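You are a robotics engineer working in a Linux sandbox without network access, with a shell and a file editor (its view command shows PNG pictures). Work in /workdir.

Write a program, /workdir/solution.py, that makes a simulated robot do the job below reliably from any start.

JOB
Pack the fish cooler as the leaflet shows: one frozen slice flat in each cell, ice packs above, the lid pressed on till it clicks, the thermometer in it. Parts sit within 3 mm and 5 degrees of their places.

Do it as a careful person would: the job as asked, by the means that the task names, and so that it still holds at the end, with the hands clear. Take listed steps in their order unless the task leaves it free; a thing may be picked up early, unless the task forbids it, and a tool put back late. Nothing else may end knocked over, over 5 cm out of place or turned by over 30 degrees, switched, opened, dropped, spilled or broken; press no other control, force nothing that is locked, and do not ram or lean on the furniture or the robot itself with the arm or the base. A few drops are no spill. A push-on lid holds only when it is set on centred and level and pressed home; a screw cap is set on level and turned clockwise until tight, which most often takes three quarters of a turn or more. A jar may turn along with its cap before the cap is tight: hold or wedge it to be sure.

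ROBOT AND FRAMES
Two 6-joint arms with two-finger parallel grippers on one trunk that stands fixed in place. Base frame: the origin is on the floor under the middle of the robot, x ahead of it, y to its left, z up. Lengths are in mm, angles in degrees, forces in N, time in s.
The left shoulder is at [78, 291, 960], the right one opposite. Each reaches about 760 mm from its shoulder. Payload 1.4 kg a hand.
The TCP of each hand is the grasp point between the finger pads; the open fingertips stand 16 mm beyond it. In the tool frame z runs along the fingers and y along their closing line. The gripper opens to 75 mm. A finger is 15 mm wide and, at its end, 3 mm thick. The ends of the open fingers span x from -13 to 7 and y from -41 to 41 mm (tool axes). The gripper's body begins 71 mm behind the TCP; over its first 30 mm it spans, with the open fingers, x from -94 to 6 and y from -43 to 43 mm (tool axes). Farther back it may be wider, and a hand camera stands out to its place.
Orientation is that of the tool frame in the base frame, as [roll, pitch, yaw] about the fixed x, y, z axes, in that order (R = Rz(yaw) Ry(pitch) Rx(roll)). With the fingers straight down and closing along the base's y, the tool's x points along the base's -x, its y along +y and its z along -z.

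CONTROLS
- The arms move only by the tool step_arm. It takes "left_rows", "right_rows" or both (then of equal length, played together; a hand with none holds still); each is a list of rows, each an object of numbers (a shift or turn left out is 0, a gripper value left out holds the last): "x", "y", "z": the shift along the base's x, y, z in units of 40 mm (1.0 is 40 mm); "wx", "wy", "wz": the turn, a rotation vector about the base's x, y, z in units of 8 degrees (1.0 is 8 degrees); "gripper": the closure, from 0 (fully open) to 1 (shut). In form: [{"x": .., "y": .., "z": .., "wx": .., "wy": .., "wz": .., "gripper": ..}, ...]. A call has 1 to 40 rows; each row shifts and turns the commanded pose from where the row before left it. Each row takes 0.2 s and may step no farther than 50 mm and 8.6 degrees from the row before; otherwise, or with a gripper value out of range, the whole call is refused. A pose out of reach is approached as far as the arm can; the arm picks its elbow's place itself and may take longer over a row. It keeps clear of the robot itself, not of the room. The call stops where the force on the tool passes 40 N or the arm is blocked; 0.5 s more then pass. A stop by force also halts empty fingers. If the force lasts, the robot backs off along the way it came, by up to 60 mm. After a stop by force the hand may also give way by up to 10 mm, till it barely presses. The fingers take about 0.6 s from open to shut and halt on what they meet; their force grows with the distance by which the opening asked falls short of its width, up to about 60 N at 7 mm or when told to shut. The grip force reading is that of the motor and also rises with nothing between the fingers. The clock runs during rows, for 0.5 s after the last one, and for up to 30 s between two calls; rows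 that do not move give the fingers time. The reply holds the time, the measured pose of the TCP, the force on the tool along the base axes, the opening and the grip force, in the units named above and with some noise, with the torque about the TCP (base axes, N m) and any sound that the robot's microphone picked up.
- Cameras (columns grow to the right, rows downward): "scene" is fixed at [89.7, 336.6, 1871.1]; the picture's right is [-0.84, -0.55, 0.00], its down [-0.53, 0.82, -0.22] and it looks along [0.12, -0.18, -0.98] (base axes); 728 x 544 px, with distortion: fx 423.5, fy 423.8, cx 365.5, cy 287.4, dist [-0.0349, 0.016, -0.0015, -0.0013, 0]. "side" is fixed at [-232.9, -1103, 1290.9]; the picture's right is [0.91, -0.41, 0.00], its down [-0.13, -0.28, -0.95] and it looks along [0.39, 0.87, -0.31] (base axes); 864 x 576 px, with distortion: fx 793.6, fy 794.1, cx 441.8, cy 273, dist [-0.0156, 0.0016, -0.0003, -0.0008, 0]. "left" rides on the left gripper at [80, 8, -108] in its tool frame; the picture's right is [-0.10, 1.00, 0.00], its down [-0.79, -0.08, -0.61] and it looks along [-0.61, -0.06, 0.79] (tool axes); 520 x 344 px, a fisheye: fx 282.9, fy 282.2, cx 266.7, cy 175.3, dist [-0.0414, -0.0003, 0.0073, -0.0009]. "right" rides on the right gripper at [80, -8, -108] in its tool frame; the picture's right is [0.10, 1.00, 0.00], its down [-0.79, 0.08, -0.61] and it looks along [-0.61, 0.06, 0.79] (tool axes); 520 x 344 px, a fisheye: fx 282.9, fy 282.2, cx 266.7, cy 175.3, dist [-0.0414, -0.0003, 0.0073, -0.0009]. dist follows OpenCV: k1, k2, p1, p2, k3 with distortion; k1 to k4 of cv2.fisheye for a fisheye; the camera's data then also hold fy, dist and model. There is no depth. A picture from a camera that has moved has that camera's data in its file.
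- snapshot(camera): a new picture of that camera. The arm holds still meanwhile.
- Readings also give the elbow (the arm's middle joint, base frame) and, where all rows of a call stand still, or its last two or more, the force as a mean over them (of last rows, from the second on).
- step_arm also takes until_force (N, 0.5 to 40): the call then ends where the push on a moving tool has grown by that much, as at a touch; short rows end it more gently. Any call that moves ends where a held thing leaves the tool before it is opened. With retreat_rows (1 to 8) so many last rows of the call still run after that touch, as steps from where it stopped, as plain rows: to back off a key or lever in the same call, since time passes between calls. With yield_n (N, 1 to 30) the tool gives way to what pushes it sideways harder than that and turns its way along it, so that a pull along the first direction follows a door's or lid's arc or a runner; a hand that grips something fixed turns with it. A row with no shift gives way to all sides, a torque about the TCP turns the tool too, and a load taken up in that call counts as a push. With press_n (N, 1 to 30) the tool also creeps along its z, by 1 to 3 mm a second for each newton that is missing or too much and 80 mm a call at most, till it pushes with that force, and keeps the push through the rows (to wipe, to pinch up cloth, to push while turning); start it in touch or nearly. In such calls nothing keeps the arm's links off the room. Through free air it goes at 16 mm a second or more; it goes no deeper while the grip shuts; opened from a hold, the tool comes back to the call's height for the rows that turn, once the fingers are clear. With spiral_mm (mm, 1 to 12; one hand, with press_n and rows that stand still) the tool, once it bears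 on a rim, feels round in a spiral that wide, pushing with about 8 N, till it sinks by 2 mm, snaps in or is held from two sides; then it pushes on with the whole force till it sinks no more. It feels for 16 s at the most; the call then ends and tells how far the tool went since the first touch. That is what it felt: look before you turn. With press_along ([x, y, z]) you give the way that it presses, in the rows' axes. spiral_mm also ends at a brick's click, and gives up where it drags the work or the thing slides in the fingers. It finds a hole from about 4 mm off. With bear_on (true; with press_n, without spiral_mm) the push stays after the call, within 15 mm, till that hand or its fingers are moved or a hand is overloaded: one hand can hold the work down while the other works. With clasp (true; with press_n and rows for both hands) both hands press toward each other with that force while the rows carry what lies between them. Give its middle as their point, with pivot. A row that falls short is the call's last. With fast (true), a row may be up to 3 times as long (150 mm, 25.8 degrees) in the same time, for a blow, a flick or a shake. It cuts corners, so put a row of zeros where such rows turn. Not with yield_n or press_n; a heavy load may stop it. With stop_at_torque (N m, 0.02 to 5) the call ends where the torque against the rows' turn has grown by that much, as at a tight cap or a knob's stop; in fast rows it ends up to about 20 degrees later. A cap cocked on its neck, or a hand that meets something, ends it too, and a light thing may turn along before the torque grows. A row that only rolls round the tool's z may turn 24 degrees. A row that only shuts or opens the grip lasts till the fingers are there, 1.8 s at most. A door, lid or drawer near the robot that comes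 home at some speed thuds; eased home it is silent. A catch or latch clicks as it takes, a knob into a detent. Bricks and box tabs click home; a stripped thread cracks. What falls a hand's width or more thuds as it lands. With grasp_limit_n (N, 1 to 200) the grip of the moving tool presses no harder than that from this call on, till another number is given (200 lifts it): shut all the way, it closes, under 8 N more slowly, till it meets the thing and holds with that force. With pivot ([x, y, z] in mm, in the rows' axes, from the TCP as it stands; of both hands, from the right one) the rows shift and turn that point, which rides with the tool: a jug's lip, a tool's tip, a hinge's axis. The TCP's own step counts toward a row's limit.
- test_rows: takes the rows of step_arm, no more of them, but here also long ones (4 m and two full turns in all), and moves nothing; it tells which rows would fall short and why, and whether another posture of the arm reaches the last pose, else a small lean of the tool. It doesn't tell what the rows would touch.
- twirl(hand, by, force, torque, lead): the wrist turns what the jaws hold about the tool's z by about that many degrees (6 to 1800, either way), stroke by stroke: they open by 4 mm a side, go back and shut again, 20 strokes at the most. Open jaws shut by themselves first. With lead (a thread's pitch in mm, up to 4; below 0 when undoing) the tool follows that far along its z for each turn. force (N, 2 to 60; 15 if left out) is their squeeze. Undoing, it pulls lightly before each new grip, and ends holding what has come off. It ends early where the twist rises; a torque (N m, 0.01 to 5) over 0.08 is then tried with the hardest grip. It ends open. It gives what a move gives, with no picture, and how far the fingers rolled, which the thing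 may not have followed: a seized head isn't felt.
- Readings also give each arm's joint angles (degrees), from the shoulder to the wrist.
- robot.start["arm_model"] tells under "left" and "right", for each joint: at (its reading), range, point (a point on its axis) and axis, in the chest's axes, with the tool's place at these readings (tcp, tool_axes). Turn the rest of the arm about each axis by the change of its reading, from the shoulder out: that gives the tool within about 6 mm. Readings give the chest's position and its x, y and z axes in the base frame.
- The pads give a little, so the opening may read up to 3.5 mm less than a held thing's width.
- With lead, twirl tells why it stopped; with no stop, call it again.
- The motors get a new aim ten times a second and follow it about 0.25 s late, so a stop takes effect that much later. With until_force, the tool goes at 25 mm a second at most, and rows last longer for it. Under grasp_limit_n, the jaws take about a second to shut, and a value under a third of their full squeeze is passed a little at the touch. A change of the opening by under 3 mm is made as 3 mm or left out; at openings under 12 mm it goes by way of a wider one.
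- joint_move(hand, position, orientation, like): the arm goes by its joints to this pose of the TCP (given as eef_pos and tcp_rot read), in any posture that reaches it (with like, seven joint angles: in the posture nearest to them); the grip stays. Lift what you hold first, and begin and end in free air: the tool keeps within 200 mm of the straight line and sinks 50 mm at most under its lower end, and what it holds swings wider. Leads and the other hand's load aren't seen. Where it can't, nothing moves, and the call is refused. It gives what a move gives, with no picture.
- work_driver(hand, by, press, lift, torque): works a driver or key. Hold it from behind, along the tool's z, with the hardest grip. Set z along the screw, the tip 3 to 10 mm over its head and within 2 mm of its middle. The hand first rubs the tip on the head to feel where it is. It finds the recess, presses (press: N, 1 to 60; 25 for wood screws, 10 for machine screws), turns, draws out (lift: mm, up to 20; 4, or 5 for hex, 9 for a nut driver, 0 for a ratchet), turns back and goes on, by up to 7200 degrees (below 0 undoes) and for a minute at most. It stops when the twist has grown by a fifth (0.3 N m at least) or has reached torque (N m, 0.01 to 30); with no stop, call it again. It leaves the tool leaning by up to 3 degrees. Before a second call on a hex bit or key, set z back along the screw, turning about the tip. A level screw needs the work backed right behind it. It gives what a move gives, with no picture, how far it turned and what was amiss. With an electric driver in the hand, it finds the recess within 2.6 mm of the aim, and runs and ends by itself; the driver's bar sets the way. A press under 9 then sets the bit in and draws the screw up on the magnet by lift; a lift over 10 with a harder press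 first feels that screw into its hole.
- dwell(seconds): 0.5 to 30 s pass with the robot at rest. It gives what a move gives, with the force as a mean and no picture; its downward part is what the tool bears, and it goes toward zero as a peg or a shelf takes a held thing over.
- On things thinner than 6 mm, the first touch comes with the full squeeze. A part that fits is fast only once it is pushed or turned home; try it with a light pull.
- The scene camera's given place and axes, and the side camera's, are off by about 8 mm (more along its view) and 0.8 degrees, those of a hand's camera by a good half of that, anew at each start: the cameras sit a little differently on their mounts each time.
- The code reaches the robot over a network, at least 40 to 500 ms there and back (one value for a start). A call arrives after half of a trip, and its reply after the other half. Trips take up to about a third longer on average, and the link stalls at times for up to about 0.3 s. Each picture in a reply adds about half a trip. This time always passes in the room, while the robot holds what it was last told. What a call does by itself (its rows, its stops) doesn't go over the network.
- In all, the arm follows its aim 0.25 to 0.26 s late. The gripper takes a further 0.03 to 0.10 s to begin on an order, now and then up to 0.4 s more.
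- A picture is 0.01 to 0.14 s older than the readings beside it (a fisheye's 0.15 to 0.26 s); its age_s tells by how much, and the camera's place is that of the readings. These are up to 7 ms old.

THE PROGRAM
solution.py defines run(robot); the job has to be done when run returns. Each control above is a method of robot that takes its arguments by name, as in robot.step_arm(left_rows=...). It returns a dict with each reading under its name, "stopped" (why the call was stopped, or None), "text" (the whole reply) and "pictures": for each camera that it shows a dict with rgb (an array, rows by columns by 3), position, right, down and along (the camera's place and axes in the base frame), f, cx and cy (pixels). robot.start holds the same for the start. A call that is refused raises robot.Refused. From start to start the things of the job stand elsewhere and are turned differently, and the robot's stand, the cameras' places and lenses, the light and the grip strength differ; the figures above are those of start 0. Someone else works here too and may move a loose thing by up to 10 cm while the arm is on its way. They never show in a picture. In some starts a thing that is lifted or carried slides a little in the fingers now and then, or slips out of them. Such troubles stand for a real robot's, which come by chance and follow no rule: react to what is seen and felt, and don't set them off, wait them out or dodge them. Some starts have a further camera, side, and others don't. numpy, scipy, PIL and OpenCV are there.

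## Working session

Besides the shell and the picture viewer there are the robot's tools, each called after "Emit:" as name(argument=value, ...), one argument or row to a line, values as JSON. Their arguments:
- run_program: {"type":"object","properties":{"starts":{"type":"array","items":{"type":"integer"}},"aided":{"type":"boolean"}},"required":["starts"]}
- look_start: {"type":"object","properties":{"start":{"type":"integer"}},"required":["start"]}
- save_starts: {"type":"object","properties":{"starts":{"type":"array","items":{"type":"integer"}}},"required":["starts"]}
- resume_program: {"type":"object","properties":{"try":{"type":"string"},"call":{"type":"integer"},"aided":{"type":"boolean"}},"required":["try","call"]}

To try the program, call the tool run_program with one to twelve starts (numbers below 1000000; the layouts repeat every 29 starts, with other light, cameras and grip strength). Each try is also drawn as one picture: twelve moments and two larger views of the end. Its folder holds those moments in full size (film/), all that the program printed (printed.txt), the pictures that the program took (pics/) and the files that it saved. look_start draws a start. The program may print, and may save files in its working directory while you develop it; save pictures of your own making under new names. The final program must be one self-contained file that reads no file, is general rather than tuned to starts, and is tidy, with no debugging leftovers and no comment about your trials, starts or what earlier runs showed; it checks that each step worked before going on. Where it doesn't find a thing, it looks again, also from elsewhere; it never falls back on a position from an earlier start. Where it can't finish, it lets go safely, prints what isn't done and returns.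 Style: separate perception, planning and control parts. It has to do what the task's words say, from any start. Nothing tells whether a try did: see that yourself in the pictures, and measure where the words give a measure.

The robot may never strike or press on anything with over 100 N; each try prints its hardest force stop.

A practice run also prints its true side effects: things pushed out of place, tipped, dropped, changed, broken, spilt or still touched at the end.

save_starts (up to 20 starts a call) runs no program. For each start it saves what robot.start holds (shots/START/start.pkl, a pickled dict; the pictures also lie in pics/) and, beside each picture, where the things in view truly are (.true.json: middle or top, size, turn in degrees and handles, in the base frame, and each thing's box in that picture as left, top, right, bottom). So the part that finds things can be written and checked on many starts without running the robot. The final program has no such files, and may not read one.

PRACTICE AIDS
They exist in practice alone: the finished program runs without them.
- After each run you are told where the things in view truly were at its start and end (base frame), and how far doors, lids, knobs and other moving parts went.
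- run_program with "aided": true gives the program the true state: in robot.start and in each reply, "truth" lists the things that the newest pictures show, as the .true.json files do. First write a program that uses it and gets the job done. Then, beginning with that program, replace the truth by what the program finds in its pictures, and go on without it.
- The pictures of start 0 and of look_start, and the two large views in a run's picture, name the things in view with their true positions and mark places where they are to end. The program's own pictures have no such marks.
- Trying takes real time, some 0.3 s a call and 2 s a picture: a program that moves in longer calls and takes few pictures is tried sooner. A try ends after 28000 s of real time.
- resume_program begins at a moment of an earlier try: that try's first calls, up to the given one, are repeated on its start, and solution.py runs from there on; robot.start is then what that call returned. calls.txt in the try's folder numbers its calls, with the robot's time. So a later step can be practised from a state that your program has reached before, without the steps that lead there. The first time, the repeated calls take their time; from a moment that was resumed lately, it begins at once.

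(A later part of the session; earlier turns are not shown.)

View /workdir/v/a.png

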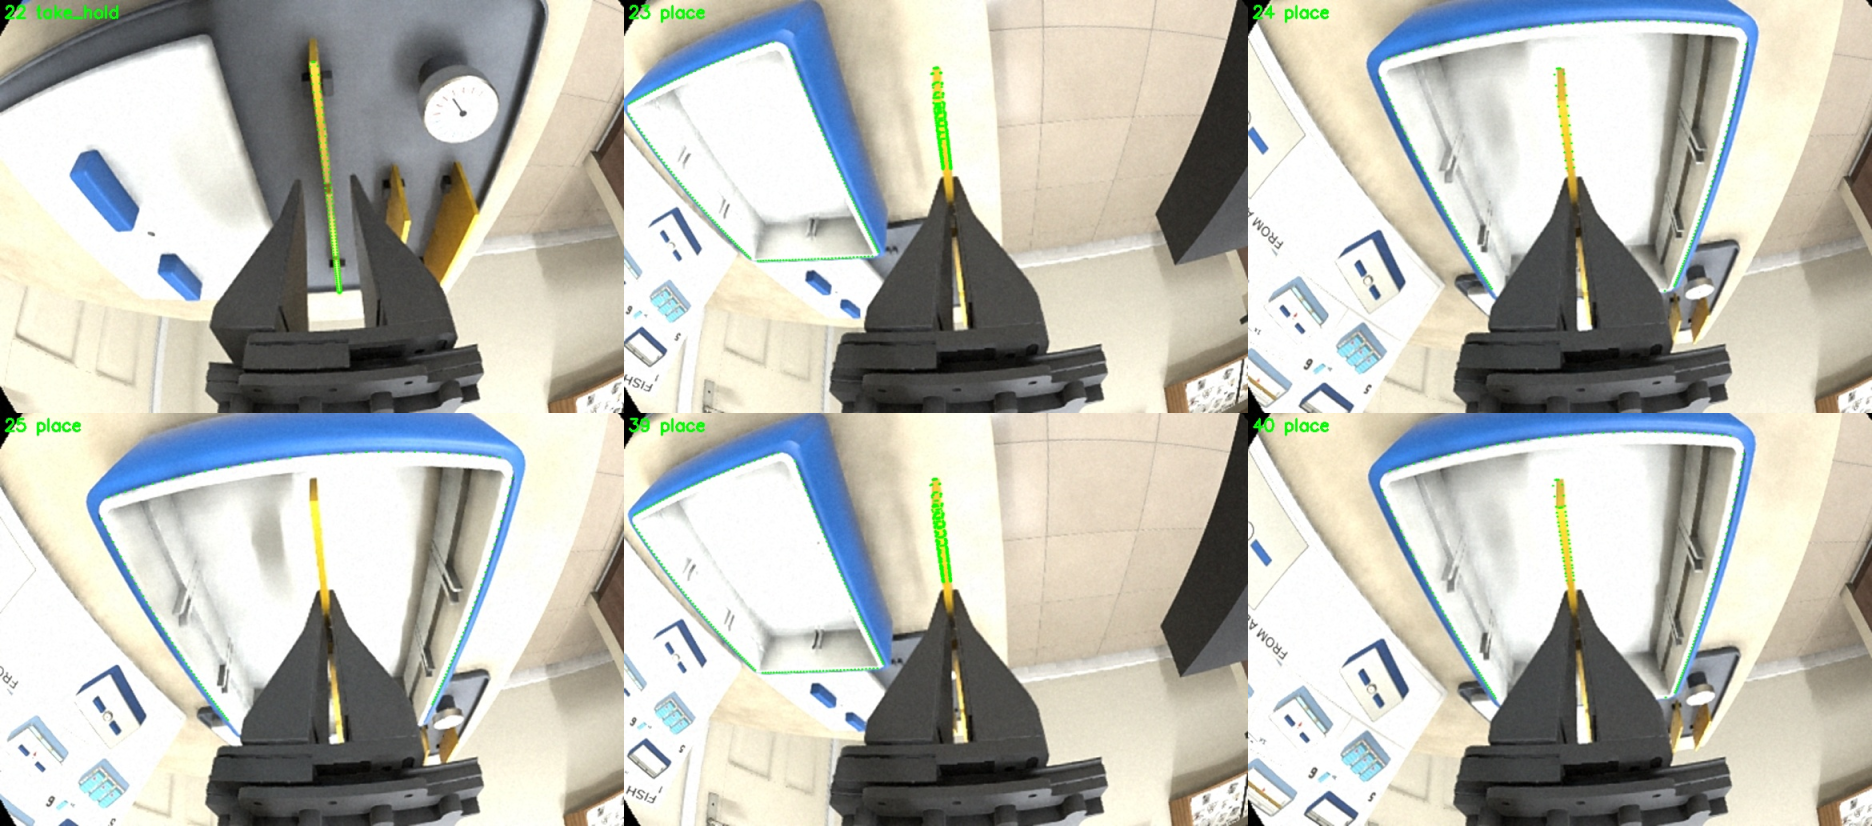

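```bash
cd /workdir/dev && sed -n 252,272p src/b_perc.py; cd ../runs; for s in 18 26 3; do echo == $s; grep -E "PARTS|MOVE|SETBACK|PRESS|drag" 019_start$s/log.txt | cut -c1-180; done
```

```text
def detect(view, kind, area, cell, floor, most=8):
    """Likely level poses of a kind of part on that floor, best first, by matching its outline in plan."""
    outlines = [outline for outline in kind.outlines if outline.vital]
    places = np.vstack([outline.top[:, :2] + outline.rounding * outline.normals()[:, :2] for outline in outlines])
    normals = np.vstack([outline.normals() for outline in outlines])
    chosen = np.random.default_rng(0).permutation(len(places))[:64]
    places, bearings = places[chosen], np.degrees(np.arctan2(normals[chosen, 1], normals[chosen, 0]))
    pad = int(np.linalg.norm(places, axis=1).max() / cell) + 2
    x, y = np.meshgrid(np.arange(area[0] - pad * cell, area[1] + pad * cell, cell),
                       np.arange(area[2] - pad * cell, area[3] + pad * cell, cell), indexing="ij")
    likeness = view.likeness(outlines[0].colour)
    planes = []
    for height in (outlines[0].top[0, 2], outlines[0].foot[0, 2]):
        pixels = view.pixels(np.stack([x, y, np.full_like(x, floor + height)], -1))
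        plan = cv2.GaussianBlur(view.sample(likeness, pixels).astype(np.float32), (0, 0), 0.9)
        slope = np.stack(np.gradient(plan), -1)
        clear = cv2.erode(view.is_clear(pixels).astype(np.uint8), np.ones((3, 3))) > 0
        planes.append((unit(slope), np.clip(np.linalg.norm(slope, axis=-1) / .07 - .25, 0, 1), clear))
    responses = []
    for bearing in np.radians(np.arange(0, 360, 10)):
== 18
[6/14s] PARTS bas[562 225  90] lid[598 524  92] ice[ 611 -170   -1] ice[612 -79  -1] ice[613  12  -1] sli[402  14   8] sli[ 483 -168   -5] sli[401 -76  -6] sli[483  14 170] sli[ 40
[41/110s] MOVE base left tilt 0 cost 0.0 (562.7 227.1 740.0 y89.6 l0.0) -> (542.7 227.1 740.0 y89.6 l0.0) seat None
[73/163s] MOVE long divider left tilt 0 cost 1.6 (469.4 526.1 743.8 y92.2 l0.0) -> (0.0 0.0 12.0 y0.0 l0.0) seat 0
[113/210s]    PRESS 25 clicks 0 (545.9 177.3 774.2 y-90.7 l179.7) -> (545.8 177.2 774.3 y-90.7 l179.6)
[128/241s] MOVE cross divider left tilt 8 cost 1.5 (427.3 568.9 744.7 y-87.6 l0.0) -> (-38.5 0.0 12.0 y90.0 l0.0) seat 0
[175/296s]    PRESS 25 clicks 0 (526.6 194.4 793.0 y179.2 l172.5) -> (526.1 193.8 794.1 y179.1 l172.8)
[181/303s] MOVE cross divider left tilt 8 cost 1.5 (387.4 567.8 743.9 y92.5 l0.0) -> (38.5 0.0 12.0 y-90.0 l0.0) seat 1
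[229/360s]    PRESS 25 clicks 0 (526.9 270.4 792.6 y179.2 l173.1) -> (526.7 269.4 792.2 y179.1 l172.9)
[234/367s] MOVE slice left tilt 10 cost 0.3 (400.4 14.4 744.0 y7.6 l0.0) -> (-76.7 37.6 12.0 y-90.0 l0.0) seat 1
[276/416s] MOVE slice left tilt 15 cost 0.4 (399.6 -77.8 744.0 y-6.4 l0.0) -> (0.0 37.6 12.0 y-90.0 l0.0) seat 3
[312/459s] MOVE slice left tilt 15 cost 0.5 (483.1 13.7 744.0 y170.7 l0.0) -> (76.7 37.6 12.0 y90.0 l0.0) seat 5
[371/528s]    drag 12 want [2.  1.3 0.4] got [ 3.2 -0.5 -6.5  0.1]
[376/533s] MOVE slice right tilt 15 cost 1.6 (482.5 -78.4 744.0 y4.6 l0.0) -> (451.7 -50.2 744.0 y0.0 l0.0) seat None
[408/578s] MOVE slice left tilt 20 cost 1.0 (451.7 -50.2 744.0 y0.0 l0.0) -> (-76.7 -37.6 12.0 y-90.0 l0.0) seat 0
[451/637s] MOVE slice right tilt 10 cost 1.7 (398.9 -170.4 744.0 y2.8 l0.0) -> (403.7 -82.2 744.0 y0.0 l0.0) seat None
[477/675s] MOVE slice left tilt 20 cost 1.0 (403.7 -82.2 744.0 y0.0 l0.0) -> (0.0 -37.6 12.0 y-90.0 l0.0) seat 2
[555/769s]    drag 27 want [ 2.1 -2.5  0.5] got [ 4.5 -2.4 -1.4  0.5]
[562/777s] MOVE slice right tilt 10 cost 1.8 (482.4 -170.8 744.0 y-4.2 l0.0) -> (419.7 -82.2 744.0 y0.0 l0.0) seat None
[589/816s] MOVE slice left tilt 20 cost 1.0 (419.7 -82.2 744.0 y0.0 l0.0) -> (76.7 -37.6 12.0 y-90.0 l0.0) seat 4
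[653/897s]    drag 18 want [2.3 2.4 0.7] got [ 2.5  1.2 -6.4  0.2]
[686/934s]    drag 16 want [-1.2  1.7  0.7] got [-0.5  0.4 -5.5  0.7]
[734/986s]    drag 31 want [-1.6  1.6  0.6] got [ 0.9  1.8 -5.2  0.5]
[768/1024s]    drag 18 want [-1.5  1.6  0.6] got [-0.   1.3 -5.6  0.5]
[773/1030s] MOVE ice pack left tilt 38 cost 4.7 (613.2 12.5 744.0 y-0.5 l0.0) -> (-76.7 0.0 36.0 y-90.0 l0.0) seat 0
[793/1051s] SETBACK the left hand does not get to its place
[794/1054s] MOVE ice pack left tilt 38 cost 7.6 (614.2 11.2 744.6 y-0.4 l0.3) -> (-76.7 0.0 36.0 y-90.0 l0.0) seat 0
[836/1100s] MOVE ice pack right tilt 38 cost 3.7 (612.7 -79.8 744.0 y-0.5 l0.0) -> (483.7 13.8 744.0 y0.0 l0.0) seat None
[864/1139s] MOVE ice pack left tilt 15 cost 0.1 (483.7 13.8 744.0 y0.0 l0.0) -> (0.0 0.0 36.0 y-90.0 l0.0) seat 1
[916/1202s] MOVE ice pack right tilt 30 cost 2.9 (612.0 -172.3 744.0 y-0.4 l0.0) -> (451.7 -34.2 744.0 y0.0 l0.0) seat None
[947/1244s] MOVE ice pack left tilt 15 cost 0.1 (451.7 -34.2 744.0 y0.0 l0.0) -> (76.7 0.0 36.0 y-90.0 l0.0) seat 2
[1003/1312s] MOVE lid left tilt 30 cost 2.5 (599.7 535.0 744.0 y92.8 l0.0) -> (0.0 0.0 60.0 y0.0 l0.0) seat 0
[1070/1388s]    PRESS 60 clicks 0 (542.1 233.2 831.9 y179.8 l170.0) -> (539.9 233.8 834.8 y179.8 l171.0)
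[1071/1390s] SETBACK the lid does not click
[1071/1390s] MOVE lid left tilt 15 cost 0.6 (541.9 233.3 799.4 y89.8 l0.6) -> (0.0 0.0 60.0 y0.0 l0.0) seat 0
[1131/1454s]    PRESS 60 clicks 1 (546.8 233.2 831.0 y-179.8 l170.6) -> (552.4 231.6 836.4 y-179.9 l169.4)
[1132/1456s] MOVE thermometer left tilt 0 cost 2.2 (414.9 434.2 746.9 y-50.0 l0.0) -> (0.0 0.0 59.3 y-143.0 l0.0) seat 0
[1169/1500s]    PRESS 30 clicks 1 (549.6 235.0 834.8 y-89.7 l179.1) -> (548.8 234.5 834.1 y-89.7 l178.3)
== 26
[6/17s] PARTS bas[567  78  92] lid[588 394  94] lon[455 382  94] cro[453 332  94] ice[ 609 -315   -1] ice[ 611 -222   -1] ice[ 613 -130   -1] sli[ 480 -220    4] sli[ 478 -312   -5
[43/130s] MOVE base left tilt 15 cost 1.9 (567.9 78.4 740.0 y92.1 l0.0) -> (487.9 78.4 740.0 y92.1 l0.0) seat None
[62/165s] MOVE long divider left tilt 0 cost 1.6 (454.5 382.2 744.0 y93.8 l0.0) -> (0.0 0.0 12.0 y0.0 l0.0) seat 0
[114/240s]    PRESS 25 clicks 0 (491.8 135.3 774.5 y92.1 l179.1) -> (492.0 135.8 775.1 y92.1 l179.1)
[131/279s] MOVE cross divider left tilt 8 cost 1.5 (452.6 332.1 744.0 y94.0 l0.0) -> (38.5 0.0 12.0 y90.0 l0.0) seat 1
[134/288s] SETBACK the cross divider does not lie as expected
[134/288s] MOVE cross divider left tilt 8 cost 1.5 (419.1 423.1 743.8 y93.9 l0.0) -> (38.5 0.0 12.0 y-90.0 l0.0) seat 1
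[176/354s]    PRESS 25 clicks 0 (472.5 119.2 795.2 y-177.9 l171.7) -> (472.6 119.0 795.3 y-177.9 l171.6)
[181/362s] MOVE cross divider left tilt 16 cost 2.5 (242.1 266.3 806.2 y89.9 l0.0) -> (-38.5 0.0 12.0 y90.0 l0.0) seat 0
[184/370s] SETBACK the cross divider is not where it was
[197/404s] MOVE cross divider left tilt 24 cost 3.5 (375.6 421.5 744.0 y-87.0 l0.0) -> (-38.5 0.0 12.0 y90.0 l0.0) seat 0
[236/464s]    PRESS 25 clicks 0 (471.7 44.3 796.0 y-177.6 l154.8) -> (471.5 44.5 797.1 y-177.7 l155.0)
[241/472s] MOVE slice right tilt 15 cost 0.4 (394.3 -310.1 744.0 y1.6 l0.0) -> (-76.7 37.6 12.0 y-90.0 l0.0) seat 1
[283/536s] MOVE slice right tilt 28 cost 2.0 (479.9 -219.3 744.0 y3.7 l0.0) -> (0.0 37.6 12.0 y-90.0 l0.0) seat 3
[327/600s] MOVE slice right tilt 28 cost 2.6 (399.1 -124.1 744.0 y6.6 l0.0) -> (-76.7 -37.6 12.0 y-90.0 l0.0) seat 0
[389/696s]    drag 10 want [-1.1 -2.2 -0.8] got [ 0.7 -1.9 -2.5 -1. ]
[418/748s]    drag 13 want [-2.1 -1.7 -0.2] got [ 0.3 -2.3 -3.4  0.1]
[447/800s]    drag 13 want [-2.2 -1.6 -0.4] got [ 0.1 -2.  -4.5 -0.3]
[477/854s]    drag 14 want [-2.3 -1.1 -0.5] got [ 1.8  1.  -2.8 -0.1]
[516/919s]    drag 23 want [-2.4 -0.8 -0.6] got [ 0.2 -1.8 -2.5 -0.5]
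[523/935s] MOVE slice right tilt 10 cost 2.8 (482.1 -126.3 744.0 y169.7 l0.0) -> (398.3 -132.5 744.0 y160.0 l0.0) seat None
[550/975s] MOVE slice left tilt 28 cost 2.2 (398.3 -132.5 744.0 y160.0 l0.0) -> (0.0 -37.6 12.0 y90.0 l0.0) seat 2
[588/1036s] MOVE slice right tilt 10 cost 2.8 (396.7 -216.9 744.0 y172.6 l0.0) -> (398.3 -132.5 744.0 y160.0 l0.0) seat None
[614/1080s] MOVE slice left tilt 28 cost 2.2 (398.3 -132.5 744.0 y160.0 l0.0) -> (76.7 -37.6 12.0 y90.0 l0.0) seat 4
[662/1154s] MOVE slice right tilt 10 cost 3.4 (478.2 -312.1 744.0 y-4.9 l0.0) -> (398.3 -132.5 744.0 y-20.0 l0.0) seat None
[687/1197s] MOVE slice left tilt 28 cost 2.2 (398.3 -132.5 744.0 y-20.0 l0.0) -> (76.7 37.6 12.0 y-90.0 l0.0) seat 5
[760/1306s]    drag 10 want [2.  2.8 1.2] got [ 4.3  0.4 -4.   1.5]
[765/1313s] MOVE ice pack right tilt 30 cost 1.8 (608.6 -316.1 744.0 y-1.5 l0.0) -> (-76.7 0.0 36.0 y-90.0 l0.0) seat 0
[806/1377s] MOVE ice pack right tilt 38 cost 2.8 (612.4 -129.9 744.0 y-1.5 l0.0) -> (0.0 0.0 36.0 y-90.0 l0.0) seat 1
[840/1426s] SETBACK the ice pack catches on the rim
[874/1470s] MOVE ice pack right tilt 30 cost 5.5 (610.5 -222.7 744.0 y-1.5 l0.0) -> (462.3 -148.5 744.0 y-20.0 l0.0) seat None
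[904/1516s] MOVE ice pack left tilt 38 cost 3.0 (462.3 -148.5 744.0 y-20.0 l0.0) -> (76.7 0.0 36.0 y-90.0 l0.0) seat 2
[954/1592s] MOVE lid left tilt 22 cost 1.5 (587.6 391.7 744.0 y94.1 l0.0) -> (0.0 0.0 60.0 y0.0 l0.0) seat 0
[1015/1679s]    PRESS 60 clicks 1 (483.1 85.3 831.4 y-177.4 l170.2) -> (488.1 83.5 836.7 y-177.3 l168.8)
[1016/1681s] MOVE thermometer left tilt 8 cost 1.3 (406.7 289.5 746.8 y-48.0 l0.0) -> (0.0 0.0 59.3 y-143.0 l0.0) seat 0
[1064/1748s]    PRESS 30 clicks 1 (487.2 84.2 835.8 y92.7 l172.2) -> (487.2 84.3 839.1 y92.8 l171.7)
== 3
[6/14s] PARTS bas[535 187  84] lid[553 488  88] cro[386 537  89] cro[377 536  88] ice[ 579 -126    3] ice[ 583 -217    3] ice[574 -35   3] sli[ 448 -133    9] sli[ 454 -224   -1] s
[45/128s] MOVE None
[55/153s] MOVE long divider left tilt 0 cost 1.4 (424.5 492.9 744.1 y88.0 l0.0) -> (0.0 0.0 12.0 y0.0 l0.0) seat 0
[97/208s]    PRESS 25 clicks 0 (530.1 130.0 775.7 y-96.1 l179.6) -> (530.0 129.9 776.1 y-96.1 l179.6)
[104/216s] MOVE cross divider left tilt 8 cost 7.6 (377.5 535.9 744.0 y88.5 l0.0) -> (-38.5 0.0 12.0 y-90.0 l0.0) seat 0
[159/286s]    PRESS 25 clicks 0 (514.6 153.5 796.1 y173.9 l172.8) -> (514.5 153.2 797.3 y173.9 l172.8)
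[164/293s] MOVE cross divider left tilt 8 cost 1.6 (386.5 536.5 744.0 y88.5 l0.0) -> (38.5 0.0 12.0 y-90.0 l0.0) seat 1
[167/300s] SETBACK the cross divider does not lie as expected
[167/300s] MOVE cross divider left tilt 16 cost 2.6 (345.7 540.4 744.2 y88.5 l0.0) -> (38.5 0.0 12.0 y-90.0 l0.0) seat 1
[211/355s]    PRESS 25 clicks 0 (517.1 227.7 793.7 y173.9 l164.3) -> (517.3 227.1 794.1 y173.8 l164.1)
[216/362s] MOVE slice left tilt 10 cost 0.4 (360.6 -44.9 744.0 y11.0 l0.0) -> (-76.7 37.6 12.0 y-90.0 l0.0) seat 1
[255/412s] MOVE slice left tilt 20 cost 1.0 (443.4 -40.7 744.0 y-6.0 l0.0) -> (-76.7 -37.6 12.0 y-90.0 l0.0) seat 0
[301/471s] MOVE slice left tilt 28 cost 2.8 (365.3 -137.3 744.0 y-3.0 l0.0) -> (0.0 -37.6 12.0 y-90.0 l0.0) seat 2
[349/533s] MOVE slice right tilt 10 cost 1.1 (448.3 -133.2 744.0 y8.0 l0.0) -> (409.1 -60.6 744.0 y0.0 l0.0) seat None
[374/572s] MOVE slice left tilt 15 cost 0.5 (409.1 -60.6 744.0 y0.0 l0.0) -> (0.0 37.6 12.0 y-90.0 l0.0) seat 3
[421/636s] MOVE slice right tilt 10 cost 1.5 (453.7 -225.7 744.0 y-0.7 l0.0) -> (361.1 -60.6 744.0 y0.0 l0.0) seat None
[456/688s] MOVE slice left tilt 10 cost 0.3 (361.1 -60.6 744.0 y0.0 l0.0) -> (76.7 37.6 12.0 y-90.0 l0.0) seat 5
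[521/776s]    drag 17 want [2.2 1.2 0.4] got [ 4.2  1.6 -4.   0.3]
[526/782s] MOVE slice right tilt 10 cost 1.4 (370.1 -230.6 744.0 y5.8 l0.0) -> (377.1 -76.6 744.0 y0.0 l0.0) seat None
[550/821s] MOVE slice left tilt 15 cost 0.4 (377.1 -76.6 744.0 y0.0 l0.0) -> (76.7 -37.6 12.0 y-90.0 l0.0) seat 4
[590/880s] MOVE ice pack right tilt 30 cost 2.7 (573.8 -34.2 744.0 y2.9 l0.0) -> (409.1 -60.6 744.0 y0.0 l0.0) seat None
[623/927s] MOVE ice pack left tilt 15 cost 0.2 (409.1 -60.6 744.0 y0.0 l0.0) -> (-76.7 0.0 36.0 y-90.0 l0.0) seat 0
[673/994s] MOVE ice pack right tilt 22 cost 1.8 (578.7 -126.6 744.0 y2.9 l0.0) -> (409.1 -60.6 744.0 y0.0 l0.0) seat None
[706/1043s] MOVE ice pack left tilt 15 cost 0.2 (409.1 -60.6 744.0 y0.0 l0.0) -> (0.0 0.0 36.0 y-90.0 l0.0) seat 1
[756/1111s] MOVE ice pack right tilt 15 cost 1.5 (583.8 -219.7 744.0 y2.8 l0.0) -> (409.1 -60.6 744.0 y0.0 l0.0) seat None
[790/1161s] MOVE ice pack left tilt 15 cost 0.2 (409.1 -60.6 744.0 y0.0 l0.0) -> (76.7 0.0 36.0 y-90.0 l0.0) seat 2
[843/1232s] MOVE lid left tilt 15 cost 0.7 (553.2 490.4 744.0 y88.4 l0.0) -> (0.0 0.0 60.0 y0.0 l0.0) seat 0
[896/1298s]    PRESS 60 clicks 1 (535.3 190.4 832.0 y173.8 l170.1) -> (537.2 190.0 831.5 y173.8 l169.5)
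[897/1300s] MOVE thermometer left tilt 0 cost 1.6 (362.4 405.8 747.1 y-55.0 l0.0) -> (0.0 0.0 59.3 y-143.0 l0.0) seat 0
[938/1353s]    PRESS 30 clicks 1 (537.6 189.6 833.3 y-95.3 l179.1) -> (537.7 189.7 840.2 y-95.3 l179.4)
[938/1353s] SETBACK the thermometer does not go down into its place
[965/1385s]    PRESS 30 clicks 1 (537.9 189.7 833.0 y-94.3 l178.6) -> (537.6 190.2 838.8 y-94.2 l179.0)
```

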